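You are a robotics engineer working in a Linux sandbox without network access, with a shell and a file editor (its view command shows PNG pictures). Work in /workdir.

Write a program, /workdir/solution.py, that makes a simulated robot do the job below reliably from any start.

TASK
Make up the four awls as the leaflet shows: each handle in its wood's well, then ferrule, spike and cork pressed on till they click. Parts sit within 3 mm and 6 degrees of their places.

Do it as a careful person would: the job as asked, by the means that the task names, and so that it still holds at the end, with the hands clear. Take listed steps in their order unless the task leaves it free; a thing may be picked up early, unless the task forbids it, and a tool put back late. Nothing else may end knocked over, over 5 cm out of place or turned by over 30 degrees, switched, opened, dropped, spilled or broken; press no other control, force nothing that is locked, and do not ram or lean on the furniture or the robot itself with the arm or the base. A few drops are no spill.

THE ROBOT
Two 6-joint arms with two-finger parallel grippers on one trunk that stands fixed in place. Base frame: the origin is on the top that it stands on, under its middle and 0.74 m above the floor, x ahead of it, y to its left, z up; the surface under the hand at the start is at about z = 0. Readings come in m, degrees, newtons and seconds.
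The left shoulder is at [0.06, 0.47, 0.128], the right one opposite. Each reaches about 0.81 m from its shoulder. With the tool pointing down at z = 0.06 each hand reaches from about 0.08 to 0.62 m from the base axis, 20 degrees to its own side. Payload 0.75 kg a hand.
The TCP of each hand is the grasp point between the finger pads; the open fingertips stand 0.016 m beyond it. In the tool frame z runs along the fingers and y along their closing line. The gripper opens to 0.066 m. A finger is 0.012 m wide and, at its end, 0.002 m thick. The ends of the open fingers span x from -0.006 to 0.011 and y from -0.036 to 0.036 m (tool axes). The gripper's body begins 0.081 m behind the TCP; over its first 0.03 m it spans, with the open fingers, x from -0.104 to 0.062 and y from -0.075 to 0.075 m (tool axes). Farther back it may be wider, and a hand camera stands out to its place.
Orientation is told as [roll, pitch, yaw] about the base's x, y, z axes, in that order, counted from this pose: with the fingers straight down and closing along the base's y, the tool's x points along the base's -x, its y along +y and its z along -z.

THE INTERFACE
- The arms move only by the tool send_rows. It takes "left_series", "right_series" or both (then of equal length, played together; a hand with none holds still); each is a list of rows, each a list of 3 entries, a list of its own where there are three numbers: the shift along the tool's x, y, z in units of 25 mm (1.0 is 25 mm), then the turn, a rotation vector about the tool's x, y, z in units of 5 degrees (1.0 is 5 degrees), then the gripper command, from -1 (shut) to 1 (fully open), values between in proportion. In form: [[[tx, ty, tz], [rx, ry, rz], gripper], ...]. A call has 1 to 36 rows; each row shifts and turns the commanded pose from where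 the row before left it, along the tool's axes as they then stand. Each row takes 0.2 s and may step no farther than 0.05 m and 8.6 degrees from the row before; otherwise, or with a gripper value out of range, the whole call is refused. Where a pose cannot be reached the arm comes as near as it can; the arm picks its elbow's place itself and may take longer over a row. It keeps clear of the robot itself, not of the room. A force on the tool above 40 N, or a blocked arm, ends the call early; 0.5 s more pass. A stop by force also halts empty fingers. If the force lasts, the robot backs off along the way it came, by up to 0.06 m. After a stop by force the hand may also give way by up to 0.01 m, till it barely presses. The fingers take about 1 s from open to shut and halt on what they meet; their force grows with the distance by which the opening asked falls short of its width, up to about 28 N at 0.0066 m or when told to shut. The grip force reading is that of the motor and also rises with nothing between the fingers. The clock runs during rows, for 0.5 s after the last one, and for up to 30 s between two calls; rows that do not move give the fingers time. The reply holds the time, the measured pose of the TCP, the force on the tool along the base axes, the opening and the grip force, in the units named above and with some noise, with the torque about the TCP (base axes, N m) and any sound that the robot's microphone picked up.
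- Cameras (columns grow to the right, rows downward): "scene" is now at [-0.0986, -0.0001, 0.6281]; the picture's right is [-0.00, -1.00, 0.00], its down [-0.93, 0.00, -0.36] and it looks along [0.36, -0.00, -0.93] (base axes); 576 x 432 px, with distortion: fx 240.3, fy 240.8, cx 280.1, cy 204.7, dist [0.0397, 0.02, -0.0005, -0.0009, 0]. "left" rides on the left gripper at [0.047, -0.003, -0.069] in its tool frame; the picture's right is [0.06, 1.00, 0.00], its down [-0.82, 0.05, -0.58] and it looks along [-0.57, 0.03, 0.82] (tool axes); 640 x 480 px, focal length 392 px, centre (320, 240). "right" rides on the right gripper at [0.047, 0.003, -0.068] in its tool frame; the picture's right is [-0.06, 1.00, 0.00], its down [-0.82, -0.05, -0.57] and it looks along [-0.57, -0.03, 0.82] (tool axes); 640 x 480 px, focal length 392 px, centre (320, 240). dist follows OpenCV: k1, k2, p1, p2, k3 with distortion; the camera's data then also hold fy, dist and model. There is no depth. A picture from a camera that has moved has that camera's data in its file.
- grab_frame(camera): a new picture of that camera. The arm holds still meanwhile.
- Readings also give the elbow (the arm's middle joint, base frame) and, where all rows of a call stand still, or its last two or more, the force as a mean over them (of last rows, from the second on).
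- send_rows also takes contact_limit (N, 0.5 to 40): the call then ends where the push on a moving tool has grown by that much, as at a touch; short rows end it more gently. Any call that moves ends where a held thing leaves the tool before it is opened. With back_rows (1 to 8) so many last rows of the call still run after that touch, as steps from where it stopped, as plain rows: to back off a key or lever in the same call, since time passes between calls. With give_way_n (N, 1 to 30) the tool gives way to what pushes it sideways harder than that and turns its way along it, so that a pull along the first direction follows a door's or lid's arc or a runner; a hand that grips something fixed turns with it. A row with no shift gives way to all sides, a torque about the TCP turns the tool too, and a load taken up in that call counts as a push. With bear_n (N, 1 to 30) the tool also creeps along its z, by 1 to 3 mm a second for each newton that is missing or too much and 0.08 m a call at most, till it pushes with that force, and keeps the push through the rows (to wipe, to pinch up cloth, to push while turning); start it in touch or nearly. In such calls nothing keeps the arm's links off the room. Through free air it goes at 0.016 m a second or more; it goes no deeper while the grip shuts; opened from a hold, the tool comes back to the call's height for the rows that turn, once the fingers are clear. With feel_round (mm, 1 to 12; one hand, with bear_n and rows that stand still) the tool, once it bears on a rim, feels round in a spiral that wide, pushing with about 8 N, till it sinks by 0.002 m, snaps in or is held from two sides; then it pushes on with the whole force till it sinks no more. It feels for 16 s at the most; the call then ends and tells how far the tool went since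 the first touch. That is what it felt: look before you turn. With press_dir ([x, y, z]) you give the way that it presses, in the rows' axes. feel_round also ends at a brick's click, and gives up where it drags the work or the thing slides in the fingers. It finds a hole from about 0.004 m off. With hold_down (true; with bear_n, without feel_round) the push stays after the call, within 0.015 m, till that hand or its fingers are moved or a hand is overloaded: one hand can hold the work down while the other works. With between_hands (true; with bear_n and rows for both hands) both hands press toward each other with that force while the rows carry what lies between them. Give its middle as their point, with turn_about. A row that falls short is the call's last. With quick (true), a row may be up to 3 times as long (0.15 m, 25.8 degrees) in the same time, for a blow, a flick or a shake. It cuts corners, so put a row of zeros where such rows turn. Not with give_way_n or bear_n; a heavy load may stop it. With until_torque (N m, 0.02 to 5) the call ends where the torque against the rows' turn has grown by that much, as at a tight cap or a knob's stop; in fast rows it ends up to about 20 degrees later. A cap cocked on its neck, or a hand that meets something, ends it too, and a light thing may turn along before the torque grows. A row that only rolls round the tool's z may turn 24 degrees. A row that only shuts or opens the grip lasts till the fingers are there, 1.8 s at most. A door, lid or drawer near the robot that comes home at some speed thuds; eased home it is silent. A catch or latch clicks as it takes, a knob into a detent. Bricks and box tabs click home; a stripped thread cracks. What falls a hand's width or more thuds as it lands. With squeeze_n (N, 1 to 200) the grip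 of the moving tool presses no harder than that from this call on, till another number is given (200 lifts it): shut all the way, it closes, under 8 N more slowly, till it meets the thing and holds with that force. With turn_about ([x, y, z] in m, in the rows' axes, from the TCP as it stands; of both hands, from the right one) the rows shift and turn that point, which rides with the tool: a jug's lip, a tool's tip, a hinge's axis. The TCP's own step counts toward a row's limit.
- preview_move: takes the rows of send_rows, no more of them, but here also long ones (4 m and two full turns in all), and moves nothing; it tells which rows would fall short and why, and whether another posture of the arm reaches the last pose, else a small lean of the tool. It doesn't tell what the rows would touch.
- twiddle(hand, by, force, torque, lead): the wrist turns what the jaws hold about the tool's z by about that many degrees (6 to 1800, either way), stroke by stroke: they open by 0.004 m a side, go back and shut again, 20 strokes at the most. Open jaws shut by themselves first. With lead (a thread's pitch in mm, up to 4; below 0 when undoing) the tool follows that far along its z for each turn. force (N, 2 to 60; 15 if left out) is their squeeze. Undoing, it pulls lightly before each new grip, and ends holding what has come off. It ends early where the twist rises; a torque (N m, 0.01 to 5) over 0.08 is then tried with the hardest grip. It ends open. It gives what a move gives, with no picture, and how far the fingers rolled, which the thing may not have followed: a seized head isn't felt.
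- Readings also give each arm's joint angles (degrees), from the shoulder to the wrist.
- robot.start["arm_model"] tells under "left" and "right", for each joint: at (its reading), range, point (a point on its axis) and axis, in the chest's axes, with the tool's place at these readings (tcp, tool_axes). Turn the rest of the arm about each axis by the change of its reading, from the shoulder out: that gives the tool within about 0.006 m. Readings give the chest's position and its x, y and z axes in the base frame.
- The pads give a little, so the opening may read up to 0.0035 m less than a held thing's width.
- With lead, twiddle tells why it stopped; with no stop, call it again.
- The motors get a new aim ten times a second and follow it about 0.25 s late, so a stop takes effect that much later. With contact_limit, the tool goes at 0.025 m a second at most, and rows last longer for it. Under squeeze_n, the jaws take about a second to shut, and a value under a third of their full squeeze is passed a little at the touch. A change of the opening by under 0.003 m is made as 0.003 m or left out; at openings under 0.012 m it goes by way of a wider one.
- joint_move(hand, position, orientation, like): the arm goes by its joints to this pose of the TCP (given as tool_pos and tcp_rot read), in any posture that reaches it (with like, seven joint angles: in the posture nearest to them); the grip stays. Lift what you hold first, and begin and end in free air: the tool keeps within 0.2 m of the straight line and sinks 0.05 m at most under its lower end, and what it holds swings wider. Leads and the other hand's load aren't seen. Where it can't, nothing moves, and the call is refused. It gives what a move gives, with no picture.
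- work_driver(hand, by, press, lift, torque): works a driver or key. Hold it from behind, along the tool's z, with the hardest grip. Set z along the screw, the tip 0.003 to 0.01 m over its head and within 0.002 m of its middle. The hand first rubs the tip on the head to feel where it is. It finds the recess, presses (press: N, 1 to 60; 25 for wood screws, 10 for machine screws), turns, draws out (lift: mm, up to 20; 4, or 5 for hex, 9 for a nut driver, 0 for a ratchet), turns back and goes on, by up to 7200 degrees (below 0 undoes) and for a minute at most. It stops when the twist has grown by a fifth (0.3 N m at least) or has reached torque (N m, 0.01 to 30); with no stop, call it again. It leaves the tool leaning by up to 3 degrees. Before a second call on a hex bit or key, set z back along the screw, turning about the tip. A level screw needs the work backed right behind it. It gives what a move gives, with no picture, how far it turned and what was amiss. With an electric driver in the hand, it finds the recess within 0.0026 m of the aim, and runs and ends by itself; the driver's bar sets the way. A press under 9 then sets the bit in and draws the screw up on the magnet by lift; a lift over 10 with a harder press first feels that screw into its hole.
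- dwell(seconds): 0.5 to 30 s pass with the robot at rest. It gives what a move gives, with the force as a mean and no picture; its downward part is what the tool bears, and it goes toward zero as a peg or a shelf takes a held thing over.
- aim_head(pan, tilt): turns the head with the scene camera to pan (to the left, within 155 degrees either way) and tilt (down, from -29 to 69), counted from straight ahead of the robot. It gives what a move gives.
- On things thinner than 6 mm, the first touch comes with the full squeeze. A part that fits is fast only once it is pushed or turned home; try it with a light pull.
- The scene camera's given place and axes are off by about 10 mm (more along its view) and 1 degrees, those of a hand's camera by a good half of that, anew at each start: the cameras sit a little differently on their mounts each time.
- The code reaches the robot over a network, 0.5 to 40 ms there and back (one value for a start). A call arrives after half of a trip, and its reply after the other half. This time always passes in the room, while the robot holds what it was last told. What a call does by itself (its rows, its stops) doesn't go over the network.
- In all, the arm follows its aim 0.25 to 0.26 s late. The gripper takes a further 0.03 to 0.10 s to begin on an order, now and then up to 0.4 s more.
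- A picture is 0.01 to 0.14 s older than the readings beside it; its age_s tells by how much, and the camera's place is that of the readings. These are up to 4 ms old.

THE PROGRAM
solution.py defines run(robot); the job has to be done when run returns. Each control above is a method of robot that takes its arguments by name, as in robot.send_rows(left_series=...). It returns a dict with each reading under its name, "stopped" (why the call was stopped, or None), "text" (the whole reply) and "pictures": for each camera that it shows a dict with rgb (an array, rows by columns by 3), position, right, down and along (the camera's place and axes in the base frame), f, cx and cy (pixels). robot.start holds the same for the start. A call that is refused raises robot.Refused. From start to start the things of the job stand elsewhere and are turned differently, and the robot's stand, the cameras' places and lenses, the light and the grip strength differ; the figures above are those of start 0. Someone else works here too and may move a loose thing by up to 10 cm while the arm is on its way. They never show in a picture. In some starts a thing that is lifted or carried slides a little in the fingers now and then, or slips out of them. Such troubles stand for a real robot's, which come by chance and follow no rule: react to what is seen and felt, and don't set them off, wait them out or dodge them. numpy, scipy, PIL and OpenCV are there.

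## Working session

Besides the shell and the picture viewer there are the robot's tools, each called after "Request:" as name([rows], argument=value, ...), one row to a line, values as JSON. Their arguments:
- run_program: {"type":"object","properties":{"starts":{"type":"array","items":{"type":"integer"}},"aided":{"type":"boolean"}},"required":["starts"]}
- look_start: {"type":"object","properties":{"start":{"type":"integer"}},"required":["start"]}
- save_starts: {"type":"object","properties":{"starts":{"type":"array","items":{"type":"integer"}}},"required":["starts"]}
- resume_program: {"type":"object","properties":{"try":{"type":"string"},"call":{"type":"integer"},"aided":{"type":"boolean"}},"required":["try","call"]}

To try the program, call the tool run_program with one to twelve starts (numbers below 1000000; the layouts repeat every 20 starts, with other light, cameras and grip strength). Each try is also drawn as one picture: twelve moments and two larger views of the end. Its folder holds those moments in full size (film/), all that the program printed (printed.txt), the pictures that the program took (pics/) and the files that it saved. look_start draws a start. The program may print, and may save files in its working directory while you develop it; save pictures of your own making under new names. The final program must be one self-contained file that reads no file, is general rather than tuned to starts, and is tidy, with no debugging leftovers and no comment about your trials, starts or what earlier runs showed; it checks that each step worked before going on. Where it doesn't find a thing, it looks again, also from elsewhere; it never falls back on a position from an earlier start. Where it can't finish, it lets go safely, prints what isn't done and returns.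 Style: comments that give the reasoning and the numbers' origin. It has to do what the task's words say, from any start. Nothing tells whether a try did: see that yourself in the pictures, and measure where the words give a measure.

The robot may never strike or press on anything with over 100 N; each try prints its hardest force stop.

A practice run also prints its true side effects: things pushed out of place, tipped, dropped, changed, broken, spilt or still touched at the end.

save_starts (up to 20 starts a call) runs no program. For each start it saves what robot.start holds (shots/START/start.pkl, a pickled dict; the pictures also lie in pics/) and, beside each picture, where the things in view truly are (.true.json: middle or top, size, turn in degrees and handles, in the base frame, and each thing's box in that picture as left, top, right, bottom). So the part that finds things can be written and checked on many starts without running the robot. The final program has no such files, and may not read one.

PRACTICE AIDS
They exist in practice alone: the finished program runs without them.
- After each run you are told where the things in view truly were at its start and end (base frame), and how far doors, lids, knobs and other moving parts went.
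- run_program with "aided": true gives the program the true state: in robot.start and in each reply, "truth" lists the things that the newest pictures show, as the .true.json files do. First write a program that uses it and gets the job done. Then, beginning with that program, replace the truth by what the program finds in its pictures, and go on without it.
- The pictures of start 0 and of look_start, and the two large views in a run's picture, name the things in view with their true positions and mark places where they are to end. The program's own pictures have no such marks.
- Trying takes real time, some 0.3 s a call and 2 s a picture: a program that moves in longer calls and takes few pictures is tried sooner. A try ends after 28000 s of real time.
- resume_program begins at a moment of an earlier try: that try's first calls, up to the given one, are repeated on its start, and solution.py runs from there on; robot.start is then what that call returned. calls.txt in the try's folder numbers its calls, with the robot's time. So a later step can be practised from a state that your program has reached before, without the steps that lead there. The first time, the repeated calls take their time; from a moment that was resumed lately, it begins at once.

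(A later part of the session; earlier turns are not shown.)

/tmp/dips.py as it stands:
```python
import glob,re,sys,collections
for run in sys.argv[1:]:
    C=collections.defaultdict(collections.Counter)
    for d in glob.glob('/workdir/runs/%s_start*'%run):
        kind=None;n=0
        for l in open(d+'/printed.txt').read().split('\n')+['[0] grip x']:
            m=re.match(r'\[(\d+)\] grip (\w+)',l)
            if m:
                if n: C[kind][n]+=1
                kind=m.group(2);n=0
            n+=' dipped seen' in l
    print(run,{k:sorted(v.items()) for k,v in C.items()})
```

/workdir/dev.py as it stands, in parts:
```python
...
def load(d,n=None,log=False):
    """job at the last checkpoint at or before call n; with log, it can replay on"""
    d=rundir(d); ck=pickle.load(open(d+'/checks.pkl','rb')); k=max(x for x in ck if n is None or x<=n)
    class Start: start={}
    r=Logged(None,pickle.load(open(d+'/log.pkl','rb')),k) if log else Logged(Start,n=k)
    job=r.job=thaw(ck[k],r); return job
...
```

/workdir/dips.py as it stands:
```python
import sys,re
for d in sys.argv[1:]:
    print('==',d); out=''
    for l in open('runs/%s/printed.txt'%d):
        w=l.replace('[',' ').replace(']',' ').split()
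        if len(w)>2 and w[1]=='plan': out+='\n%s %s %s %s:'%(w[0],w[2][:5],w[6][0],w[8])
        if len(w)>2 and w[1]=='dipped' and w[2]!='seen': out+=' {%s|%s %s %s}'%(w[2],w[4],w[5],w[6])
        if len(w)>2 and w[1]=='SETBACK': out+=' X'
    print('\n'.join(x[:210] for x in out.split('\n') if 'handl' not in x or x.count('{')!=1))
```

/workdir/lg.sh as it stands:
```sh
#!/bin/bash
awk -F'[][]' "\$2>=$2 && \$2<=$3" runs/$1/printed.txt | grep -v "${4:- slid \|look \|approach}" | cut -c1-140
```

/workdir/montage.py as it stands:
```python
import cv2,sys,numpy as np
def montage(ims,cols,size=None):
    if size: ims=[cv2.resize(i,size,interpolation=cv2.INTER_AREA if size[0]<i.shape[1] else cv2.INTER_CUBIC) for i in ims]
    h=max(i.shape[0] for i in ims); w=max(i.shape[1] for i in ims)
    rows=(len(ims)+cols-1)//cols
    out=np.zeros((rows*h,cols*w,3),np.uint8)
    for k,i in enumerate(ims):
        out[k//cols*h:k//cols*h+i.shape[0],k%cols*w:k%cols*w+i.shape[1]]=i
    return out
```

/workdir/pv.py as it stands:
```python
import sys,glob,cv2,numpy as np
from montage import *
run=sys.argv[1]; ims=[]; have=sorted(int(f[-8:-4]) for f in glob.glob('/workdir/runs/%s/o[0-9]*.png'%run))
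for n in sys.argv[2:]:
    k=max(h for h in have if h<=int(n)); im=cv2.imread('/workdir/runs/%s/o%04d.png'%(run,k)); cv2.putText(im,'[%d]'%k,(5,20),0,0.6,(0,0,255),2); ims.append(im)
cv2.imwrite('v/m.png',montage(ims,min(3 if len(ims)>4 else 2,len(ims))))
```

Request:
run_program(starts=[152,153,154,155,156,157,158,159,160,161,162,163], aided=true)

```text
start 152: the program ran to its end; ended at 1426 s after 797 calls; force stops 0; side effects: none; picture: runs/052_start152/film.png
truly, at the start (base frame, m): blackwood handle middle [0.555, 0.361, 0.04], turned -131.0 degrees; boxwood handle middle [0.204, 0.206, 0.04], turned 152.0 degrees; padauk handle middle [0.336, 0.469, 0.04], turned -163.0 degrees; purpleheart handle middle [0.226, 0.374, 0.04], turned 87.0 degrees; brass ferrule middle [0.153, 0.291, 0.007], turned 74.0 degrees; steel spike middle [0.381, -0.082, 0.052], turned 83.0 degrees; cork guard middle [0.225, -0.189, 0.008], turned 13.0 degrees; brass ferrule middle [0.365, 0.32, 0.007], turned 24.0 degrees; steel spike middle [0.376, -0.121, 0.052], turned 83.0 degrees; cork guard middle [0.198, -0.104, 0.008], turned 179.0 degrees; brass ferrule middle [0.272, -0.048, 0.007], turned -157.0 degrees; steel spike middle [0.371, -0.161, 0.052], turned 83.0 degrees; cork guard middle [0.137, -0.024, 0.008], turned -41.0 degrees; brass ferrule middle [0.307, 0.408, 0.007], turned 30.0 degrees; steel spike middle [0.366, -0.201, 0.052], turned 83.0 degrees; cork guard middle [0.186, -0.274, 0.008], turned -176.0 degrees
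truly, at the end (base frame, m): blackwood handle middle [0.318, 0.236, 0.05], turned 71.0 degrees; boxwood handle middle [0.318, 0.172, 0.05], turned 161.0 degrees; padauk handle middle [0.318, 0.108, 0.05], turned 145.0 degrees; purpleheart handle middle [0.318, 0.044, 0.05], turned 56.0 degrees; brass ferrule middle [0.318, 0.108, 0.083], turned 84.0 degrees; steel spike middle [0.318, 0.236, 0.112], turned 100.0 degrees; cork guard middle [0.318, 0.044, 0.153], turned -59.0 degrees; brass ferrule middle [0.318, 0.172, 0.083], turned -54.0 degrees; steel spike middle [0.318, 0.172, 0.112], turned 115.0 degrees; cork guard middle [0.318, 0.236, 0.153], turned 52.0 degrees; brass ferrule middle [0.318, 0.044, 0.083], turned -143.0 degrees; steel spike middle [0.318, 0.044, 0.112], turned 101.0 degrees; cork guard middle [0.318, 0.172, 0.153], turned -79.0 degrees; brass ferrule middle [0.318, 0.236, 0.083], turned 5.0 degrees; steel spike middle [0.318, 0.108, 0.112], turned 81.0 degrees; cork guard middle [0.318, 0.108, 0.153], turned 148.0 degrees

start 153: the program ran to its end; ended at 1702 s after 914 calls; force stops 0; side effects: none; picture: runs/052_start153/film.png
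truly, at the start (base frame, m): blackwood handle middle [0.132, 0.093, 0.04], turned -131.0 degrees; boxwood handle middle [0.364, -0.016, 0.04], turned -21.0 degrees; padauk handle middle [0.195, 0.157, 0.04], turned 37.0 degrees; purpleheart handle middle [0.263, 0.296, 0.04], turned 110.0 degrees; brass ferrule middle [0.179, -0.126, 0.007], turned -154.0 degrees; steel spike middle [0.244, -0.205, 0.052], turned 89.0 degrees; cork guard middle [0.153, 0.008, 0.008], turned -4.0 degrees; brass ferrule middle [0.355, 0.105, 0.007], turned -92.0 degrees; steel spike middle [0.243, -0.245, 0.052], turned 89.0 degrees; cork guard middle [0.346, -0.088, 0.008], turned 8.0 degrees; brass ferrule middle [0.092, 0.192, 0.007], turned 12.0 degrees; steel spike middle [0.243, -0.285, 0.052], turned 89.0 degrees; cork guard middle [0.145, -0.339, 0.008], turned -135.0 degrees; brass ferrule middle [0.336, -0.138, 0.007], turned -30.0 degrees; steel spike middle [0.242, -0.325, 0.052], turned 89.0 degrees; cork guard middle [0.14, -0.041, 0.008], turned 132.0 degrees
truly, at the end (base frame, m): blackwood handle middle [0.268, 0.086, 0.05], turned -64.0 degrees; boxwood handle middle [0.268, 0.022, 0.05], turned -1.0 degrees; padauk handle middle [0.268, -0.042, 0.05], turned 26.0 degrees; purpleheart handle middle [0.268, -0.106, 0.05], turned 82.0 degrees; brass ferrule middle [0.268, -0.106, 0.083], turned 94.0 degrees; steel spike middle [0.268, -0.042, 0.112], turned 63.0 degrees; cork guard middle [0.268, 0.022, 0.153], turned 29.0 degrees; brass ferrule middle [0.268, -0.042, 0.083], turned -8.0 degrees; steel spike middle [0.268, -0.106, 0.112], turned 104.0 degrees; cork guard middle [0.268, -0.106, 0.153], turned -97.0 degrees; brass ferrule middle [0.268, 0.086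, 0.083], turned 91.0 degrees; steel spike middle [0.268, 0.022, 0.112], turned 75.0 degrees; cork guard middle [0.268, -0.042, 0.153], turned -29.0 degrees; brass ferrule middle [0.268, 0.022, 0.083], turned -130.0 degrees; steel spike middle [0.268, 0.086, 0.112], turned 71.0 degrees; cork guard middle [0.268, 0.086, 0.153], turned 31.0 degrees

start 154: the program ran to its end; ended at 1582 s after 866 calls; force stops 0; side effects: none; picture: runs/052_start154/film.png
truly, at the start (base frame, m): blackwood handle middle [0.318, 0.258, 0.04], turned 23.0 degrees; boxwood handle middle [0.452, -0.081, 0.04], turned 9.0 degrees; padauk handle middle [0.385, 0.182, 0.04], turned -139.0 degrees; purpleheart handle middle [0.284, 0.419, 0.04], turned 128.0 degrees; brass ferrule middle [0.426, -0.018, 0.007], turned 155.0 degrees; steel spike middle [0.328, -0.255, 0.052], turned 60.0 degrees; cork guard middle [0.137, -0.123, 0.008], turned -175.0 degrees; brass ferrule middle [0.445, 0.06, 0.007], turned -117.0 degrees; steel spike middle [0.308, -0.289, 0.052], turned 60.0 degrees; cork guard middle [0.492, -0.194, 0.008], turned -19.0 degrees; brass ferrule middle [0.16, 0.096, 0.007], turned -131.0 degrees; steel spike middle [0.288, -0.324, 0.052], turned 60.0 degrees; cork guard middle [0.469, -0.132, 0.008], turned -29.0 degrees; brass ferrule middle [0.483, 0.133, 0.007], turned 49.0 degrees; steel spike middle [0.268, -0.358, 0.052], turned 60.0 degrees; cork guard middle [0.554, -0.385, 0.008], turned 123.0 degrees
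truly, at the end (base frame, m): blackwood handle middle [0.368, 0.086, 0.05], turned 14.0 degrees; boxwood handle middle [0.368, 0.022, 0.05], turned 31.0 degrees; padauk handle middle [0.368, -0.042, 0.05], turned -155.0 degrees; purpleheart handle middle [0.368, -0.106, 0.05], turned 32.0 degrees; brass ferrule middle [0.368, -0.106, 0.083], turned 83.0 degrees; steel spike middle [0.368, -0.106, 0.112], turned 72.0 degrees; cork guard middle [0.368, 0.022, 0.153], turned 58.0 degrees; brass ferrule middle [0.368, 0.022, 0.083], turned -175.0 degrees; steel spike middle [0.368, -0.042, 0.112], turned 44.0 degrees; cork guard middle [0.368, 0.086, 0.153], turned -151.0 degrees; brass ferrule middle [0.368, 0.086, 0.083], turned -65.0 degrees; steel spike middle [0.368, 0.022, 0.112], turned 91.0 degrees; cork guard middle [0.368, -0.042, 0.153], turned -59.0 degrees; brass ferrule middle [0.368, -0.042, 0.083], turned 32.0 degrees; steel spike middle [0.368, 0.086, 0.112], turned 49.0 degrees; cork guard middle [0.368, -0.106, 0.153], turned -40.0 degrees

start 155: the program ran to its end; ended at 1572 s after 866 calls; force stops 0; side effects: none; picture: runs/052_start155/film.png
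truly, at the start (base frame, m): blackwood handle middle [0.173, 0.084, 0.04], turned -119.0 degrees; boxwood handle middle [0.293, 0.333, 0.04], turned 151.0 degrees; padauk handle middle [0.212, 0.407, 0.04], turned -23.0 degrees; purpleheart handle middle [0.218, 0.274, 0.04], turned 55.0 degrees; brass ferrule middle [0.217, 0.225, 0.007], turned 20.0 degrees; steel spike middle [0.334, -0.186, 0.052], turned 114.0 degrees; cork guard middle [0.087, -0.267, 0.008], turned 94.0 degrees; brass ferrule middle [0.466, 0.249, 0.007], turned -17.0 degrees; steel spike middle [0.35, -0.222, 0.052], turned 114.0 degrees; cork guard middle [0.091, -0.107, 0.008], turned 115.0 degrees; brass ferrule middle [0.193, 0.178, 0.007], turned 9.0 degrees; steel spike middle [0.366, -0.259, 0.052], turned 114.0 degrees; cork guard middle [0.267, -0.269, 0.008], turned -51.0 degrees; brass ferrule middle [0.215, -0.086, 0.007], turned 119.0 degrees; steel spike middle [0.382, -0.296, 0.052], turned 114.0 degrees; cork guard middle [0.215, -0.163, 0.008], turned 48.0 degrees
truly, at the end (base frame, m): blackwood handle middle [0.318, 0.136, 0.05], turned -53.0 degrees; boxwood handle middle [0.318, 0.072, 0.05], turned 126.0 degrees; padauk handle middle [0.318, 0.008, 0.05], turned -60.0 degrees; purpleheart handle middle [0.318, -0.056, 0.05], turned 22.0 degrees; brass ferrule middle [0.318, 0.072, 0.083], turned 33.0 degrees; cork guard middle [0.318, 0.072, 0.153], turned 21.0 degrees; brass ferrule middle [0.318, 0.008, 0.083], turned -52.0 degrees; steel spike middle [0.318, 0.008, 0.112], turned 75.0 degrees; cork guard middle [0.318, -0.056, 0.153], turned -37.0 degrees; brass ferrule middle [0.318, 0.136, 0.083], turned 35.0 degrees; steel spike middle [0.318, 0.072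, 0.112], turned 127.0 degrees; cork guard middle [0.318, 0.008, 0.153], turned -57.0 degrees; brass ferrule middle [0.318, -0.056, 0.083], turned 111.0 degrees; steel spike middle [0.318, 0.136, 0.112], turned 115.0 degrees; cork guard middle [0.318, 0.136, 0.153], turned 39.0 degrees; star knob middle [0.28, -0.57, 0.012], turned 90.0 degrees

start 156: the program ran to its end; ended at 1642 s after 896 calls; force stops 0; side effects: none; picture: runs/052_start156/film.png
truly, at the start (base frame, m): blackwood handle middle [0.282, 0.337, 0.04], turned 174.0 degrees; boxwood handle middle [0.185, 0.175, 0.04], turned 102.0 degrees; padauk handle middle [0.308, 0.442, 0.04], turned 144.0 degrees; purpleheart handle middle [0.342, 0.147, 0.04], turned -44.0 degrees; brass ferrule middle [0.371, 0.244, 0.007], turned 60.0 degrees; steel spike middle [0.344, -0.177, 0.052], turned 67.0 degrees; cork guard middle [0.307, 0.028, 0.008], turned -93.0 degrees; brass ferrule middle [0.202, 0.334, 0.007], turned -2.0 degrees; steel spike middle [0.328, -0.214, 0.052], turned 67.0 degrees; cork guard middle [0.346, -0.037, 0.008], turned -120.0 degrees; brass ferrule middle [0.107, 0.153, 0.007], turned 165.0 degrees; steel spike middle [0.313, -0.251, 0.052], turned 67.0 degrees; cork guard middle [0.207, 0.081, 0.008], turned 52.0 degrees; brass ferrule middle [0.321, -0.078, 0.007], turned 28.0 degrees; steel spike middle [0.297, -0.288, 0.052], turned 67.0 degrees; cork guard middle [-0.003, -0.212, 0.008], turned -47.0 degrees
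truly, at the end (base frame, m): blackwood handle middle [0.268, 0.186, 0.05], turned 149.0 degrees; boxwood handle middle [0.268, 0.122, 0.05], turned 109.0 degrees; padauk handle middle [0.268, 0.058, 0.05], turned 95.0 degrees; purpleheart handle middle [0.268, -0.006, 0.05], turned -63.0 degrees; brass ferrule middle [0.268, 0.186, 0.083], turned 60.0 degrees; steel spike middle [0.268, -0.006, 0.112], turned 89.0 degrees; cork guard middle [0.268, 0.122, 0.153], turned 32.0 degrees; brass ferrule middle [0.268, 0.122, 0.083], turned -23.0 degrees; steel spike middle [0.268, 0.058, 0.112], turned 88.0 degrees; cork guard middle [0.268, -0.006, 0.153], turned -50.0 degrees; brass ferrule middle [0.268, 0.058, 0.083], turned -114.0 degrees; steel spike middle [0.268, 0.122, 0.112], turned 63.0 degrees; cork guard middle [0.268, 0.186, 0.153], turned 41.0 degrees; brass ferrule middle [0.268, -0.006, 0.083], turned -4.0 degrees; steel spike middle [0.268, 0.186, 0.112], turned 67.0 degrees; cork guard middle [0.268, 0.058, 0.153], turned -80.0 degrees

start 157: the program ran to its end; ended at 1523 s after 821 calls; force stops 0; side effects: none; picture: runs/052_start157/film.png
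truly, at the start (base frame, m): blackwood handle middle [0.268, -0.02, 0.04], turned 104.0 degrees; boxwood handle middle [0.157, 0.172, 0.04], turned 0.0 degrees; padauk handle middle [0.342, 0.2, 0.04], turned 45.0 degrees; purpleheart handle middle [0.221, 0.355, 0.04], turned -159.0 degrees; brass ferrule middle [0.472, 0.089, 0.007], turned -59.0 degrees; steel spike middle [0.37, -0.292, 0.052], turned 130.0 degrees; cork guard middle [0.134, -0.248, 0.008], turned -178.0 degrees; brass ferrule middle [0.264, 0.056, 0.007], turned -121.0 degrees; steel spike middle [0.396, -0.323, 0.052], turned 130.0 degrees; cork guard middle [0.202, -0.1, 0.008], turned 130.0 degrees; brass ferrule middle [0.447, -0.139, 0.007], turned 75.0 degrees; steel spike middle [0.421, -0.354, 0.052], turned 130.0 degrees; cork guard middle [0.124, -0.322, 0.008], turned 170.0 degrees; brass ferrule middle [0.22, -0.014, 0.007], turned -50.0 degrees; steel spike middle [0.447, -0.385, 0.052], turned 130.0 degrees; cork guard middle [0.311, -0.198, 0.008], turned 167.0 degrees
truly, at the end (base frame, m): blackwood handle middle [0.368, 0.086, 0.05], turned 126.0 degrees; boxwood handle middle [0.368, 0.022, 0.05], turned 55.0 degrees; padauk handle middle [0.368, -0.042, 0.05], turned 28.0 degrees; purpleheart handle middle [0.368, -0.106, 0.05], turned -117.0 degrees; brass ferrule middle [0.368, 0.022, 0.083], turned -98.0 degrees; steel spike middle [0.368, 0.086, 0.112], turned -158.0 degrees; cork guard middle [0.368, 0.086, 0.153], turned 50.0 degrees; brass ferrule middle [0.368, 0.086, 0.083], turned -110.0 degrees; steel spike middle [0.368, 0.022, 0.112], turned -161.0 degrees; cork guard middle [0.368, -0.106, 0.153], turned -98.0 degrees; brass ferrule middle [0.368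, -0.042, 0.083], turned 115.0 degrees; steel spike middle [0.368, -0.042, 0.112], turned -135.0 degrees; cork guard middle [0.368, -0.042, 0.153], turned -168.0 degrees; brass ferrule middle [0.368, -0.106, 0.083], turned -65.0 degrees; steel spike middle [0.368, -0.106, 0.112], turned 166.0 degrees; cork guard middle [0.368, 0.022, 0.153], turned -66.0 degrees

start 158: the program ran to its end; ended at 1548 s after 845 calls; force stops 0; side effects: none; picture: runs/052_start158/film.png
truly, at the start (base frame, m): blackwood handle middle [0.418, 0.41, 0.04], turned 47.0 degrees; boxwood handle middle [0.273, 0.134, 0.04], turned 165.0 degrees; padauk handle middle [0.204, 0.238, 0.04], turned -168.0 degrees; purpleheart handle middle [0.135, 0.082, 0.04], turned -154.0 degrees; brass ferrule middle [0.39, 0.254, 0.007], turned 65.0 degrees; steel spike middle [0.314, -0.239, 0.052], turned 108.0 degrees; cork guard middle [0.253, 0.215, 0.008], turned -89.0 degrees; brass ferrule middle [0.404, 0.361, 0.007], turned -83.0 degrees; steel spike middle [0.326, -0.277, 0.052], turned 108.0 degrees; cork guard middle [0.541, -0.355, 0.008], turned -1.0 degrees; brass ferrule middle [0.328, 0.286, 0.007], turned -19.0 degrees; steel spike middle [0.339, -0.315, 0.052], turned 108.0 degrees; cork guard middle [0.228, 0.008, 0.008], turned -39.0 degrees; brass ferrule middle [0.233, -0.245, 0.007], turned 139.0 degrees; steel spike middle [0.352, -0.352, 0.052], turned 108.0 degrees; cork guard middle [0.099, -0.091, 0.008], turned 11.0 degrees
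truly, at the end (base frame, m): blackwood handle middle [0.368, 0.086, 0.05], turned 9.0 degrees; boxwood handle middle [0.368, 0.022, 0.05], turned 161.0 degrees; padauk handle middle [0.368, -0.042, 0.05], turned -165.0 degrees; purpleheart handle middle [0.368, -0.106, 0.05], turned -115.0 degrees; brass ferrule middle [0.368, -0.106, 0.083], turned 87.0 degrees; cork guard middle [0.368, 0.022, 0.153], turned 150.0 degrees; brass ferrule middle [0.368, 0.022, 0.083], turned -124.0 degrees; cork guard middle [0.368, 0.086, 0.153], turned -157.0 degrees; brass ferrule middle [0.368, 0.086, 0.083], turned -29.0 degrees; steel spike middle [0.368, 0.022, 0.112], turned 103.0 degrees; cork guard middle [0.368, -0.106, 0.153], turned -58.0 degrees; brass ferrule middle [0.368, -0.042, 0.083], turned 57.0 degrees; steel spike middle [0.368, 0.086, 0.112], turned 111.0 degrees; cork guard middle [0.368, -0.042, 0.153], turned -57.0 degrees; star knob middle [0.33, -0.62, 0.012], turned 90.0 degrees; drilled spike block middle [0.333, -0.297, 0.014], turned -72.0 degrees

start 159: the program ran to its end; ended at 1468 s after 820 calls; force stops 0; side effects: none; picture: runs/052_start159/film.png
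truly, at the start (base frame, m): blackwood handle middle [0.356, 0.257, 0.04], turned 10.0 degrees; boxwood handle middle [0.111, 0.132, 0.04], turned 124.0 degrees; padauk handle middle [0.204, 0.365, 0.04], turned 63.0 degrees; purpleheart handle middle [0.146, 0.058, 0.04], turned 66.0 degrees; brass ferrule middle [0.053, 0.321, 0.007], turned 164.0 degrees; steel spike middle [0.367, -0.04, 0.052], turned 57.0 degrees; cork guard middle [0.084, -0.21, 0.008], turned 26.0 degrees; brass ferrule middle [0.141, -0.155, 0.007], turned 62.0 degrees; steel spike middle [0.345, -0.074, 0.052], turned 57.0 degrees; cork guard middle [0.351, 0.149, 0.008], turned -44.0 degrees; brass ferrule middle [0.372, 0.106, 0.007], turned 160.0 degrees; steel spike middle [0.324, -0.107, 0.052], turned 57.0 degrees; cork guard middle [0.033, -0.291, 0.008], turned 41.0 degrees; brass ferrule middle [0.343, -0.218, 0.007], turned -179.0 degrees; steel spike middle [0.302, -0.141, 0.052], turned 57.0 degrees; cork guard middle [0.187, -0.096, 0.008], turned 167.0 degrees
truly, at the end (base frame, m): blackwood handle middle [0.268, 0.186, 0.05], turned 12.0 degrees; boxwood handle middle [0.268, 0.122, 0.05], turned 64.0 degrees; padauk handle middle [0.268, 0.058, 0.05], turned 35.0 degrees; purpleheart handle middle [0.268, -0.006, 0.05], turned 141.0 degrees; brass ferrule middle [0.268, 0.186, 0.083], turned 98.0 degrees; cork guard middle [0.268, 0.122, 0.153], turned -72.0 degrees; brass ferrule middle [0.268, 0.058, 0.083], turned 26.0 degrees; steel spike middle [0.268, 0.122, 0.112], turned 105.0 degrees; cork guard middle [0.268, 0.186, 0.153], turned 29.0 degrees; brass ferrule middle [0.268, 0.122, 0.083], turned -112.0 degrees; steel spike middle [0.268, -0.006, 0.112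], turned 74.0 degrees; cork guard middle [0.268, 0.058, 0.153], turned -77.0 degrees; brass ferrule middle [0.268, -0.006, 0.083], turned -107.0 degrees; steel spike middle [0.268, 0.058, 0.112], turned 76.0 degrees; cork guard middle [0.268, -0.006, 0.153], turned -40.0 degrees; star knob middle [0.23, -0.52, 0.012], turned 90.0 degrees

start 160: the program ran to its end; ended at 1436 s after 782 calls; force stops 0; side effects: none; picture: runs/052_start160/film.png
truly, at the start (base frame, m): blackwood handle middle [0.153, 0.104, 0.04], turned 146.0 degrees; boxwood handle middle [0.339, 0.286, 0.04], turned 69.0 degrees; padauk handle middle [0.1, 0.201, 0.04], turned -155.0 degrees; purpleheart handle middle [0.224, 0.299, 0.04], turned 80.0 degrees; brass ferrule middle [0.456, 0.331, 0.007], turned -29.0 degrees; steel spike middle [0.394, -0.154, 0.052], turned 87.0 degrees; cork guard middle [0.25, -0.162, 0.008], turned -45.0 degrees; brass ferrule middle [0.187, 0.167, 0.007], turned -120.0 degrees; steel spike middle [0.392, -0.194, 0.052], turned 87.0 degrees; cork guard middle [0.386, -0.344, 0.008], turned 2.0 degrees; brass ferrule middle [0.223, 0.214, 0.007], turned -41.0 degrees; steel spike middle [0.391, -0.234, 0.052], turned 87.0 degrees; cork guard middle [0.088, -0.09, 0.008], turned -7.0 degrees; brass ferrule middle [0.253, -0.239, 0.007], turned 32.0 degrees; steel spike middle [0.389, -0.274, 0.052], turned 87.0 degrees; cork guard middle [0.187, 0.014, 0.008], turned 167.0 degrees
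truly, at the end (base frame, m): blackwood handle middle [0.318, 0.136, 0.05], turned -144.0 degrees; boxwood handle middle [0.318, 0.072, 0.05], turned 53.0 degrees; padauk handle middle [0.318, 0.008, 0.05], turned -84.0 degrees; purpleheart handle middle [0.318, -0.056, 0.05], turned 64.0 degrees; brass ferrule middle [0.318, 0.008, 0.083], turned -9.0 degrees; steel spike middle [0.318, -0.056, 0.112], turned 86.0 degrees; cork guard middle [0.318, -0.056, 0.153], turned -37.0 degrees; brass ferrule middle [0.318, 0.072, 0.083], turned -114.0 degrees; steel spike middle [0.318, 0.008, 0.112], turned 76.0 degrees; cork guard middle [0.318, 0.072, 0.153], turned -75.0 degrees; brass ferrule middle [0.318, 0.136, 0.083], turned -24.0 degrees; steel spike middle [0.318, 0.072, 0.112], turned 105.0 degrees; cork guard middle [0.318, 0.008, 0.153], turned -140.0 degrees; brass ferrule middle [0.318, -0.056, 0.083], turned 45.0 degrees; steel spike middle [0.318, 0.136, 0.112], turned 87.0 degrees; cork guard middle [0.318, 0.136, 0.153], turned 40.0 degrees

start 161: the program ran to its end; ended at 1402 s after 789 calls; force stops 0; side effects: none; picture: runs/052_start161/film.png
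truly, at the start (base frame, m): blackwood handle middle [0.303, 0.178, 0.04], turned 8.0 degrees; boxwood handle middle [0.272, 0.427, 0.04], turned 12.0 degrees; padauk handle middle [0.345, 0.424, 0.04], turned -37.0 degrees; purpleheart handle middle [0.249, 0.162, 0.04], turned -71.0 degrees; brass ferrule middle [0.198, 0.368, 0.007], turned 109.0 degrees; steel spike middle [0.504, -0.147, 0.052], turned 105.0 degrees; cork guard middle [0.179, -0.186, 0.008], turned 81.0 degrees; brass ferrule middle [0.21, 0.243, 0.007], turned -88.0 degrees; steel spike middle [0.515, -0.186, 0.052], turned 105.0 degrees; cork guard middle [0.233, -0.265, 0.008], turned -30.0 degrees; brass ferrule middle [0.407, 0.339, 0.007], turned -90.0 degrees; steel spike middle [0.525, -0.224, 0.052], turned 105.0 degrees; cork guard middle [0.35, -0.106, 0.008], turned -110.0 degrees; brass ferrule middle [0.177, 0.284, 0.007], turned -147.0 degrees; steel spike middle [0.536, -0.263, 0.052], turned 105.0 degrees; cork guard middle [0.274, -0.109, 0.008], turned -7.0 degrees
truly, at the end (base frame, m): blackwood handle middle [0.368, 0.186, 0.05], turned 15.0 degrees; boxwood handle middle [0.368, 0.122, 0.05], turned -20.0 degrees; padauk handle middle [0.368, 0.058, 0.05], turned -86.0 degrees; purpleheart handle middle [0.368, -0.006, 0.05], turned -62.0 degrees; brass ferrule middle [0.368, 0.186, 0.083], turned 42.0 degrees; cork guard middle [0.368, 0.122, 0.153], turned 170.0 degrees; brass ferrule middle [0.368, 0.058, 0.083], turned -87.0 degrees; steel spike middle [0.368, -0.006, 0.112], turned 133.0 degrees; cork guard middle [0.368, 0.186, 0.153], turned -107.0 degrees; brass ferrule middle [0.368, -0.006, 0.083], turned -123.0 degrees; steel spike middle [0.368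, 0.058, 0.112], turned 106.0 degrees; cork guard middle [0.368, -0.006, 0.153], turned -60.0 degrees; brass ferrule middle [0.368, 0.122, 0.083], turned -140.0 degrees; steel spike middle [0.368, 0.122, 0.112], turned 111.0 degrees; cork guard middle [0.368, 0.058, 0.153], turned -90.0 degrees; star knob middle [0.33, -0.52, 0.012], turned 90.0 degrees

start 162: the program ran to its end; ended at 1577 s after 866 calls; force stops 0; side effects: none; picture: runs/052_start162/film.png
truly, at the start (base frame, m): blackwood handle middle [0.162, 0.32, 0.04], turned -168.0 degrees; boxwood handle middle [0.313, 0.064, 0.04], turned -12.0 degrees; padauk handle middle [0.095, 0.012, 0.04], turned -90.0 degrees; purpleheart handle middle [0.002, 0.2, 0.04], turned -27.0 degrees; brass ferrule middle [0.282, -0.105, 0.007], turned -31.0 degrees; steel spike middle [0.311, -0.225, 0.052], turned 91.0 degrees; cork guard middle [0.32, 0.008, 0.008], turned 112.0 degrees; brass ferrule middle [0.271, 0.216, 0.007], turned -88.0 degrees; steel spike middle [0.312, -0.265, 0.052], turned 91.0 degrees; cork guard middle [0.218, -0.412, 0.008], turned 157.0 degrees; brass ferrule middle [0.09, -0.072, 0.007], turned 120.0 degrees; steel spike middle [0.312, -0.305, 0.052], turned 91.0 degrees; cork guard middle [0.302, -0.167, 0.008], turned -133.0 degrees; brass ferrule middle [0.176, 0.173, 0.007], turned -180.0 degrees; steel spike middle [0.313, -0.345, 0.052], turned 91.0 degrees; cork guard middle [0.238, -0.191, 0.008], turned 171.0 degrees
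truly, at the end (base frame, m): blackwood handle middle [0.218, 0.086, 0.05], turned 177.0 degrees; boxwood handle middle [0.218, 0.022, 0.05], turned -6.0 degrees; padauk handle middle [0.218, -0.042, 0.05], turned -61.0 degrees; purpleheart handle middle [0.218, -0.106, 0.05], turned 15.0 degrees; brass ferrule middle [0.218, -0.106, 0.083], turned -133.0 degrees; steel spike middle [0.218, -0.042, 0.112], turned 75.0 degrees; cork guard middle [0.218, 0.086, 0.153], turned 72.0 degrees; brass ferrule middle [0.218, 0.022, 0.083], turned -101.0 degrees; steel spike middle [0.218, -0.106, 0.112], turned 95.0 degrees; cork guard middle [0.218, -0.106, 0.153], turned -36.0 degrees; brass ferrule middle [0.218, -0.042, 0.083], turned 72.0 degrees; steel spike middle [0.218, 0.022, 0.112], turned 114.0 degrees; cork guard middle [0.218, 0.022, 0.153], turned -30.0 degrees; brass ferrule middle [0.218, 0.086, 0.083], turned 176.0 degrees; steel spike middle [0.218, 0.086, 0.112], turned 140.0 degrees; cork guard middle [0.218, -0.042, 0.153], turned -29.0 degrees

start 163: the program ran to its end; ended at 1399 s after 761 calls; force stops 0; side effects: none; picture: runs/052_start163/film.png
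truly, at the start (base frame, m): blackwood handle middle [0.253, 0.304, 0.04], turned -85.0 degrees; boxwood handle middle [0.362, 0.345, 0.04], turned 106.0 degrees; padauk handle middle [0.276, 0.431, 0.04], turned 152.0 degrees; purpleheart handle middle [0.335, 0.027, 0.04], turned -20.0 degrees; brass ferrule middle [0.337, 0.184, 0.007], turned -117.0 degrees; steel spike middle [0.375, -0.125, 0.052], turned 77.0 degrees; cork guard middle [0.238, -0.122, 0.008], turned -145.0 degrees; brass ferrule middle [0.333, 0.425, 0.007], turned 161.0 degrees; steel spike middle [0.366, -0.164, 0.052], turned 77.0 degrees; cork guard middle [0.129, 0.092, 0.008], turned -71.0 degrees; brass ferrule middle [0.147, -0.017, 0.007], turned 58.0 degrees; steel spike middle [0.357, -0.203, 0.052], turned 77.0 degrees; cork guard middle [0.371, -0.066, 0.008], turned -143.0 degrees; brass ferrule middle [0.028, 0.229, 0.007], turned 56.0 degrees; steel spike middle [0.348, -0.242, 0.052], turned 77.0 degrees; cork guard middle [0.179, -0.277, 0.008], turned -81.0 degrees
truly, at the end (base frame, m): blackwood handle middle [0.268, 0.186, 0.05], turned -93.0 degrees; boxwood handle middle [0.268, 0.122, 0.05], turned 93.0 degrees; padauk handle middle [0.268, 0.058, 0.05], turned 104.0 degrees; purpleheart handle middle [0.268, -0.006, 0.05], turned -33.0 degrees; brass ferrule middle [0.268, 0.058, 0.083], turned -20.0 degrees; steel spike middle [0.268, 0.186, 0.112], turned 61.0 degrees; cork guard middle [0.268, 0.058, 0.153], turned -42.0 degrees; brass ferrule middle [0.268, 0.122, 0.083], turned 114.0 degrees; steel spike middle [0.268, -0.006, 0.112], turned 102.0 degrees; cork guard middle [0.268, 0.122, 0.153], turned -93.0 degrees; brass ferrule middle [0.268,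 -0.006, 0.083], turned -25.0 degrees; steel spike middle [0.268, 0.058, 0.112], turned 89.0 degrees; cork guard middle [0.268, -0.006, 0.153], turned -40.0 degrees; brass ferrule middle [0.268, 0.186, 0.083], turned -61.0 degrees; steel spike middle [0.268, 0.122, 0.112], turned 73.0 degrees; cork guard middle [0.268, 0.186, 0.153], turned -79.0 degrees
```

```bash
cd /workdir && ./py /tmp/ck2.py 052 | cut -c1-600; for d in runs/052_*; do echo "$(basename $d) snaps $(grep -c 'None snap' $d/printed.txt) $(grep -h '^Setback\|^All four\|^Not done' $d/printed.txt | cut -c1-90 | tr '\n' '|')"; done; ./py /tmp/dips.py 052 | tail -8 | cut -c1-300
```

```text
ferrule 48 tilt [(0, 11), (1, 23), (2, 9), (3, 3), (4, 2)] steps [(5, 24), (6, 21), (7, 3)] slant max 11
  odd [(5, 4, 6, True, '052_start153', 247), (1, 4, 7, True, '052_start158', 410)]
spike 48 tilt [(0, 17), (1, 31)] steps [(1, 1), (2, 12), (3, 30), (4, 5)] slant max 21
  odd []
cork 48 tilt [(0, 40), (1, 8)] steps [(2, 7), (3, 27), (4, 14)] slant max 22
  odd []
052_start152 snaps 12 All four awls are made up.|
052_start153 snaps 12 All four awls are made up.|
052_start154 snaps 12 All four awls are made up.|
052_start155 snaps 12 Setback: stopped in row 6 (left hand): the held thing left the tool; the commanded pose is|All four awls are made up.|
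052_start156 snaps 12 Setback: the cork was not seen|All four awls are made up.|
052_start157 snaps 12 All four awls are made up.|
052_start158 snaps 12 Setback: an awl did not stand upright|All four awls are made up.|
052_start159 snaps 12 All four awls are made up.|
052_start160 snaps 12 All four awls are made up.|
052_start161 snaps 12 Setback: an awl did not stand upright|All four awls are made up.|
052_start162 snaps 12 All four awls are made up.|
052_start163 snaps 12 All four awls are made up.|
052 {'handle': [(1, 48)], 'ferrule': [(1, 48)], 'spike': [(1, 47), (6, 1)], 'cork': [(1, 48)]}
```

```bash
cd /workdir && grep -n "SETBACK" runs/052_start15[68]/printed.txt runs/052_start161/printed.txt | cut -c1-140; grep -n "dipped [1-5] " runs/052_*/printed.txt | cut -c1-150; grep -n "wedged\|upright" src/g_bench.py | cut -c1-170
```

```text
runs/052_start156/printed.txt:909:[694] SETBACK the cork was not seen
runs/052_start158/printed.txt:369:[315] SETBACK an awl did not stand upright
runs/052_start161/printed.txt:296:[278] SETBACK an awl did not stand upright
runs/052_start153/printed.txt:855:[664] dipped 3 0.12 [ 0.5 -0.0 -0.1] [-0.7, -0.1, 0.7]
253:        """A handle stands upright on its flat foot, with about a millimetre of play in its well. Its pose also takes up
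268:            share = self.see_wedged(arm, picture, handle, share)
269:        known, handle.wedged = handle.wedged, share < 0.3 or angle_between(handle.world[:3, 2], UP) > 3 * DEG
270:        if handle.wedged and not known:
271:            raise Setback("an awl did not stand upright")
274:    def see_wedged(self, arm, picture, handle, upright_share):
283:        note('wedged?', upright_share, share, handle.T[:3, 3] / MM, handle.T[:2, 2] / DEG)  #D
284:        if share > max(0.6, upright_share + 0.12):
287:        return upright_share
```

```bash
cd /workdir && ./lg.sh 052_start158 303 335; echo; ./lg.sh 052_start161 268 296; echo; ./lg.sh 052_start153 640 682 "felt\| slid \|look \|approach"
```

```text
[304] see ferrule 0.95
[305] trim [0.3 1.4 0.2]
[306] trim [-0.4  0.0 -0.2]
[307] grip ferrule 15.50
[310] held 1.00 [-0.3  0.4 -0.4 -0.3 -0.4 -0.0]
[310] stop True [ 365.1 -104.5   75.9] [ 0.0 -0.0  1.0] 0.00 q [50.5 37.7 66.5 -1.4 75.2 -2.1]
[313] base [ -1.1 -96.9 -22.3] [-0.1 -0.1]
[313] held 0.99 [ 0.2  0.3 -0.2 -0.1  0.5  0.0]
[315] wedged? 0.65 0.85 [  0.7 -94.9 -21.4] [-2.2 -2.5]
[315] SETBACK an awl did not stand upright
[319] stop True [366.0 -40.4  75.9] [ 0.0 -0.0  1.0] 3.50 q [55.1 49.2 46.7 -2.1 83.6  2.7]
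[322] base [  0.0 -32.1 -22.2] [ 0.1 -0.0]
[322] held 0.97 [ 0.2  0.2 -0.0 -0.1  0.4 -0.0]
[324] base [  0.0 -32.0 -22.2] [0.1 0.0]
[324] held 0.94 [0.1 0.1 0.3 0.1 0.1 0.0]
[324] line up [0.5 1.1 0.2] axis [-0.1 -0.1]
[325] trimmed [-0.2 -0.1  4.5]
[326] felt [-0.2 -0.3  6.3] [3.3, 4.2, 1.7]
[327] felt [ 0.1  0.3 -0.4] [4.0, 4.7, 0.8]
[327] dipped 0 0.00 [ 0.1  0.3 -6.4] [4.0, 4.7, 0.8]
[328] held 0.98 [ 0.1  0.1  0.2 -0.1  0.1 -0.0]
[328] dipped seen [-0.0  0.3 -6.3] 4.00
[329] lowered [-0.1 -0.0  3.9] [-1.0, -1.9, -1.3]
[330] felt [-0.1  0.9  8.5] [3.8, 4.6, 6.2]
[331] felt [0.4 1.0 8.4] [1.6, 0.7, 7.5]
[332] felt [0.3 0.4 8.4] [-0.1, -1.2, 4.6]

[268] trim [-0.8  0.6 -0.9]
[270] grip ferrule 15.50
[273] held 1.00 [-0.1  0.1 -0.4  0.5  0.1  0.0]
[273] stop True [363.8 189.6  76.0] [ 0.0 -0.0  1.0] 0.00 q [-43.0  25.9  84.9  -0.5  66.3  -4.9]
[276] base [ -1.1  97.6 -22.2] [-0.3 -0.1]
[276] held 0.97 [-0.1  0.0 -0.2  0.2  0.3 -0.0]
[278] wedged? 0.72 0.84 [  1.7  94.1 -20.4] [-3.3  3.3]
[278] SETBACK an awl did not stand upright
[282] stop True [365.0 124.9  76.1] [ 0.0 -0.0  1.0] 3.50 q [-48.9  34.5  71.5  -0.4  71.1  -0.8]
[285] base [ -0.3  32.3 -22.2] [0.1 0.0]
[285] held 1.00 [-0.1  0.1 -0.4  0.4  0.2  0.0]
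[287] base [ -0.6  32.6 -22.2] [0.1 0.1]
[287] held 0.96 [-0.1  0.1 -0.4  0.1  0.2 -0.0]
[287] line up [ 0.2 -0.6  0.2] axis [-0.1  0.3]
[288] felt [-0.3  0.2  6.9] [-2.3, 2.5, -1.6]
[289] felt [-0.3  1.0  2.3] [-2.2, 3.3, -1.6]
[290] felt [ 0.2 -0.2 -1.3] [-0.6, -0.3, -0.9]
[290] dipped 0 0.00 [ 0.2 -0.2 -7.3] [-0.6, -0.3, -0.9]
[291] held 0.87 [-0.0  0.1 -0.6  0.5  0.4 -0.0]
[291] dipped seen [ 0.4 -0.1 -7.6] 4.00
[292] felt [-0.9  0.3 10.0] [0.2, 1.1, -0.9]
[293] felt [0.1 0.1 7.3] [-1.6, 2.1, 0.9]
[294] felt [ 0.6 -0.6  7.3] [1.4, -1.8, 2.7]
[295] felt [ 0.0 -0.3  7.2] [-1.3, 0.1, 1.7]

[640] trimmed [-0.1 -0.3  3.1]
[643] dipped 0 0.19 [ 0.6  0.1 -0.6] [-1.1, -1.9, 2.6]
[644] held 0.85 [-0.2  0.1 -0.1 -0.1  0.2 -0.0]
[644] dipped seen [ 0.3 -0.1 -0.1] 4.45
[646] base [ -0.3 -96.5 -22.3] [0.1 0.1]
[646] held 0.77 [ 0.2  0.2 -0.4  0.1 -0.1 -0.0]
[646] line up [-0.1  0.1 -0.1] axis [ 0.2 -0.3]
[647] trimmed [0.1 0.2 3.7]
[650] dipped 1.50 0.05 [ 0.5  0.7 -0.5] [0.0, 1.0, 4.1]
[651] held 0.77 [-0.1 -0.1 -0.1 -0.2  0.2  0.0]
[651] dipped seen [ 1.0  1.7 -0.2] 4.63
[653] base [ -0.4 -96.6 -22.3] [0.1 0.1]
[653] held 0.73 [ 0.4  0.0 -0.3 -0.1 -0.2 -0.0]
[653] line up [-2.5 -1.3  0.4] axis [-0.2 -0.3]
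[654] trimmed [ 0.1 -0.4  3.8]
[657] dipped -1.50 0.12 [ 0.6 -0.1 -0.4] [1.3, 1.5, 3.5]
[658] held 0.81 [-0.1 -0.2 -0.1 -0.3  0.2  0.0]
[658] dipped seen [-0.6 -1.6 -0.2] 4.59
[660] base [ -0.5 -96.6 -22.3] [0.1 0.1]
[660] held 0.73 [-0.2 -0.1 -0.1 -0.2  0.3  0.0]
[660] line up [ 0.8  0.6 -0.9] axis [0.9 0.2]
[661] trimmed [-0.0 -0.1  2.8]
[664] dipped 3 0.12 [ 0.5 -0.0 -0.1] [-0.7, -0.1, 0.7]
[665] held 0.83 [ 0.2  0.3 -0.2  0.0 -0.0 -0.0]
[665] dipped seen [ 2.3  3.3 -0.1] 4.38
[667] base [ -0.2 -96.7 -22.4] [0.1 0.1]
[667] held 0.73 [-0.1  0.0 -0.1 -0.1  0.2  0.0]
[667] line up [-1.4 -2.4 -0.5] axis [ 0.5 -0.5]
[668] trimmed [-0.2 -0.4  2.5]
[670] dipped -3 0.04 [ 0.3 -0.5 -5.9] [0.7, 2.4, 0.7]
[671] held 0.84 [ 0.2  0.1 -0.1 -0.1 -0.0  0.0]
[671] dipped seen [-0.9 -2.6 -5.6] 4.39
[672] lowered [ 0.5 -0.1  8.7] [-1.5, -1.8, 0.6]
[680] base 0.92 part 0.96 [ 0.0  0.1 56.0] [0.2 0.3]
[680] see spike 0.96
[680] press plan left 0.87 25.00
[680] press plan right 0.03 0.00
```

```bash
cd /workdir && ./lg.sh 052_start153 612 640 "felt\| slid \|look \|approach"; cat > /tmp/tr.py <<'E'
import pickle, numpy as np, sys
log=pickle.load(open('runs/%s/log.pkl'%sys.argv[1],'rb')); prev=None
for n in range(int(sys.argv[2]),int(sys.argv[3])):
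    r=log[n][2]
    c=[t for t in r.get('truth') or [] if sys.argv[4] in t['name'] and 'block' not in t['name'] and t['centre'][2]>float(sys.argv[5])]
    row=[(np.round(np.array(t['centre'])*1e3).astype(int).tolist(),t['tilt'],t.get('foot_top_z')) for t in c]
    if row!=prev and log[n][0]=='grab_frame': print(n,row); prev=row
E
./py /tmp/tr.py 052_start153 612 673 spike 0.113; ./py pv.py 052_start153 632 646; grep -n "def see_held" -A42 src/g_bench.py | grep -v '#D$' | cut -d- -f2-; grep -n "HELD_SPIKE" -B4 -A4 src/c_vision.py | cut -d- -f2-
```

```text
[614] base 0.95 part 0.94 [ 0.0 19.9  6.0] [-0.2 -0.1]
[614] see spike 0.94
[616] base 0.85 part 0.72 [-0.0 19.9  5.9] [-0.5 -0.4]
[616] see spike 0.85
[617] trim [0.3 0.2 0.8]
[618] grip spike 3.60
[621] held searched 0.69 0.79
[621] held 0.69 [ 0.3  0.5  0.5 -0.0 -0.1  0.0]
[621] stop True [ 263.6 -106.7   66.0] [-0.0  0.0  1.0] 0.00 q [61.9 26.4 80.3 -1.5 72.5 -1.2]
[624] base [ -0.5 -96.3 -22.2] [-0.0 -0.0]
[624] held searched 0.64 0.71
[624] held 0.64 [-0.1  0.2 -0.4 -0.1 -0.0  0.0]
[626] base [ -0.5 -96.6 -22.2] [0.1 0.0]
[626] held searched 0.69 0.81
[626] held 0.81 [-1.3 -1.3 -2.0 -1.8  1.2  0.0]
[626] line up [1.1 1.7 2.8] axis [1.4 1.9]
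[628] base [ -0.6 -96.7 -22.3] [0.1 0.0]
[628] held 0.86 [ 0.3  0.2 -0.1 -0.1 -0.1 -0.0]
[628] line up [-1.1  0.2  0.1] axis [-0.2 -0.0]
[629] trimmed [-0.6 -1.8  3.8]
[630] trimmed [0.1 0.2 5.8]
[634] dipped 0 0.00 [ 1.0  0.2 -0.3] [1.0, 0.5, 3.7]
[635] held 0.81 [-0.8 -0.7 -0.2 -0.4  0.5  0.0]
[635] dipped seen [-0.1 -0.4 -0.4] 4.37
[637] base [ -0.5 -96.6 -22.3] [0.1 0.1]
[637] held 0.82 [ 0.4  0.3 -0.2  0.0 -0.1 -0.0]
[637] line up [-1.2 -1.5 -1.3] axis [-0.3 -0.7]
[638] trimmed [-0.2 -0.9  3.2]
[639] trimmed [0.7 0.9 4.7]
[640] trimmed [-0.1 -0.3  3.1]
614 []
621 [([233, -257, 126], 0, [0.08, 0.172])]
624 [([261, -117, 182], 1, [0.136, 0.228])]
626 [([269, -104, 138], 1, [0.092, 0.184])]
628 [([270, -105, 141], 2, [0.095, 0.187])]
635 [([270, -104, 136], 1, [0.09, 0.182])]
637 [([270, -103, 142], 2, [0.096, 0.189])]
644 [([270, -104, 136], 1, [0.09, 0.182])]
646 [([270, -104, 142], 1, [0.096, 0.188])]
651 [([271, -102, 136], 1, [0.09, 0.182])]
653 [([271, -103, 141], 2, [0.095, 0.187])]
658 [([270, -105, 136], 0, [0.09, 0.182])]
660 [([269, -104, 142], 1, [0.096, 0.188])]
665 [([272, -101, 136], 1, [0.09, 0.182])]
667 [([271, -102, 142], 2, [0.096, 0.188])]
671 [([270, -105, 130], 1, [0.084, 0.176])]
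319:    def see_held(self, arm, picture):
        """Fits the part between the fingers. It can only shift between the pads and turn about their closing line.
        Each fit starts from the hold, lest errors add up; a part that has left it is sought slid and turned."""
        part, axes, thin = arm.held, arm.hand.T[:3, :3], arm.held.kind is SPIKES
        pad, part.T, part.shape = apply(arm.hand.T, PAD), part.hold, HELD_SPIKE if thin else part.shape
        held = part.world
        doubt = spread([0.7, 0.4, 0.9], [0.6, 0.7, 0.6], axes, pad - held[:3, 3])
        share = self.refit(part, picture, arm, held, doubt, 2.5 * MM, (7 if thin else 4, 4, 3, 2, 2))
        if share is not None and (share < 0.7 or length(part.world[:3, 3] - held[:3, 3]) > 2.5 * MM):
            first, part.T = part.T, part.hold
            # A spike tilted toward the camera looks just like one that has slid along itself, so its tilt is taken
            # on trust. It may sit anywhere along its shank, above all if it was picked off the table.
            swing, down, sinks = (0.8 * DEG, -held[:3, 2], range(-24, 37, 3)) if thin else (4 * DEG, -UP, range(-3, 13, 3))
            guesses = [pose(pad + down * sunk * MM, turn(axes[:, 1] * swing * k)) @ pose(-pad) @ held
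                       for sunk in sinks for k in range(-4, 5)]
            part.world = picture.search(part, self.blockers(arm), 12, guesses, blur=2)[1]
            slides = np.array([np.r_[(10 if thin else 5) * MM * down, 0, 0, 0],
                               swing * np.r_[np.cross(axes[:, 1], held[:3, 3] - pad), axes[:, 1]]])
            again = self.refit(part, picture, arm, held, np.linalg.inv(np.linalg.inv(doubt) + slides.T @ slides)) or 0
            share, part.T = (again, part.T) if again > (share - 0.05 if share >= 0.7 else share + 0.1) else (share, first)
            if share > 0.8:
                part.hold = part.T
        part.shape = part.kind.shape

    def search(self, enough, near=None, most=45):
        """Takes one view after another, each showing most of what has been seen least, until enough()."""
        if enough():
            return True
        cells = grid(np.arange(-0.06, 0.63, 0.015), np.arange(-0.48, 0.61, 0.015), [0.008])  # at a small part's middle
        weights = np.exp(-(length(cells - self.rack.T[:3, 3]) / 0.45) ** 2)
        if near is not None:
            weights = 0.05 * weights + np.exp(-(length((cells - near)[:, :2]) / 0.12) ** 2)
        views = [view for arm in self.arms for view in self.views(arm, cells)]
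        shows = np.array([seen for _, _, seen in views], float)
        for count in range(most):
            effort = np.array([np.abs(arm.solve(T) - arm.q).max() for arm, T, _ in views])
            k = (shows @ weights / (2.5 + effort)).argmax()
            arm, T, seen = views[k]
            weights[seen] *= 0.04
            shows[k] = 0
            arm.set_opening(arm.WIDEST, wait=False)
FERRULE = Turned([(7.1, 0), (8.05, 0), (8.42, 0.3), (8.42, 13.7), (8.05, 14), (7.1, 14), (6.7, 13.5), (6.6, 0.5)], 15)
SPIKE = Turned([(0, 0), (2, 0), (2.46, 0.5), (2.46, 66), (1.9, 78), (0.4, 92), (0, 92)], 10)
# Between the fingers, a spike's point is near the camera and tells most, while a hole's rim can pass for its foot.
# So for those views it has more edge points on its taper (one for each piece of the profile) and fewer round its foot.
208:HELD_SPIKE = Turned([(0, 0), (2, 0), (2.46, 0.5), *np.linspace((2.46, 66), (1.9, 78), 4, endpoint=False),
                     *np.linspace((1.9, 78), (0.5, 91), 12), (0.5, 92), (0, 92)], 10, finest=0.9 * MM)
CORK = Turned([(0, 15), (2.7, 15), (2.7, 1.2), (3.8, 0, "sharp"), (8.1, 0, "sharp"), (8.7, 1.2), (7.5, 22.8), (6.9, 24, "sharp"),
               (0, 24)], 15)
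```

View /workdir/v/m.png

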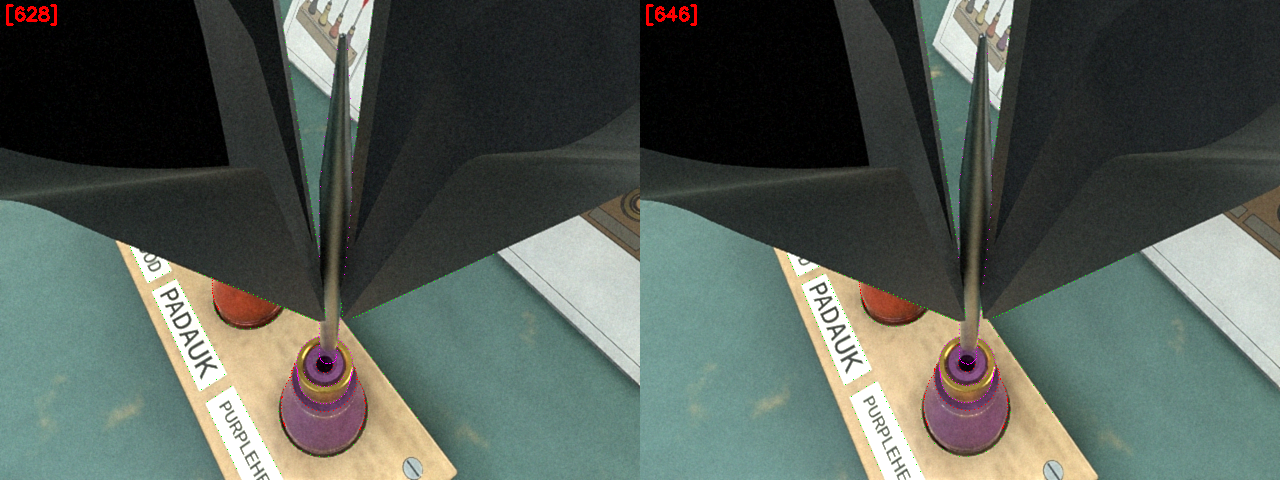

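```bash
cd /workdir && cat pv.py; ls runs/052_start153/o06[0-3]*
```

```text
import sys,glob,cv2,numpy as np
from montage import *
run=sys.argv[1]; ims=[]; have=sorted(int(f[-8:-4]) for f in glob.glob('/workdir/runs/%s/o[0-9]*.png'%run))
for n in sys.argv[2:]:
    k=max(h for h in have if h<=int(n)); im=cv2.imread('/workdir/runs/%s/o%04d.png'%(run,k)); cv2.putText(im,'[%d]'%k,(5,20),0,0.6,(0,0,255),2); ims.append(im)
cv2.imwrite('v/m.png',montage(ims,min(3 if len(ims)>4 else 2,len(ims))))
runs/052_start153/o0600.png
runs/052_start153/o0611.png
runs/052_start153/o0614.png
runs/052_start153/o0616.png
runs/052_start153/o0621.png
runs/052_start153/o0624.png
runs/052_start153/o0626.png
runs/052_start153/o0628.png
runs/052_start153/o0635.png
runs/052_start153/o0637.png
```

```bash
cd /workdir && cat > /tmp/z.py <<'E'
import cv2, numpy as np, sys
ims=[]
for n in (621,624,626,628):
    im=cv2.imread('runs/052_start153/o%04d.png'%n)[10:400,290:390]
    im=cv2.resize(im,None,fx=2.6,fy=2.6,interpolation=cv2.INTER_NEAREST); cv2.putText(im,str(n),(5,20),0,0.6,(0,0,255),2); ims.append(im)
cv2.imwrite('v/m.png',np.hstack(ims))
E
./py /tmp/z.py
```

```text
(no output)
```

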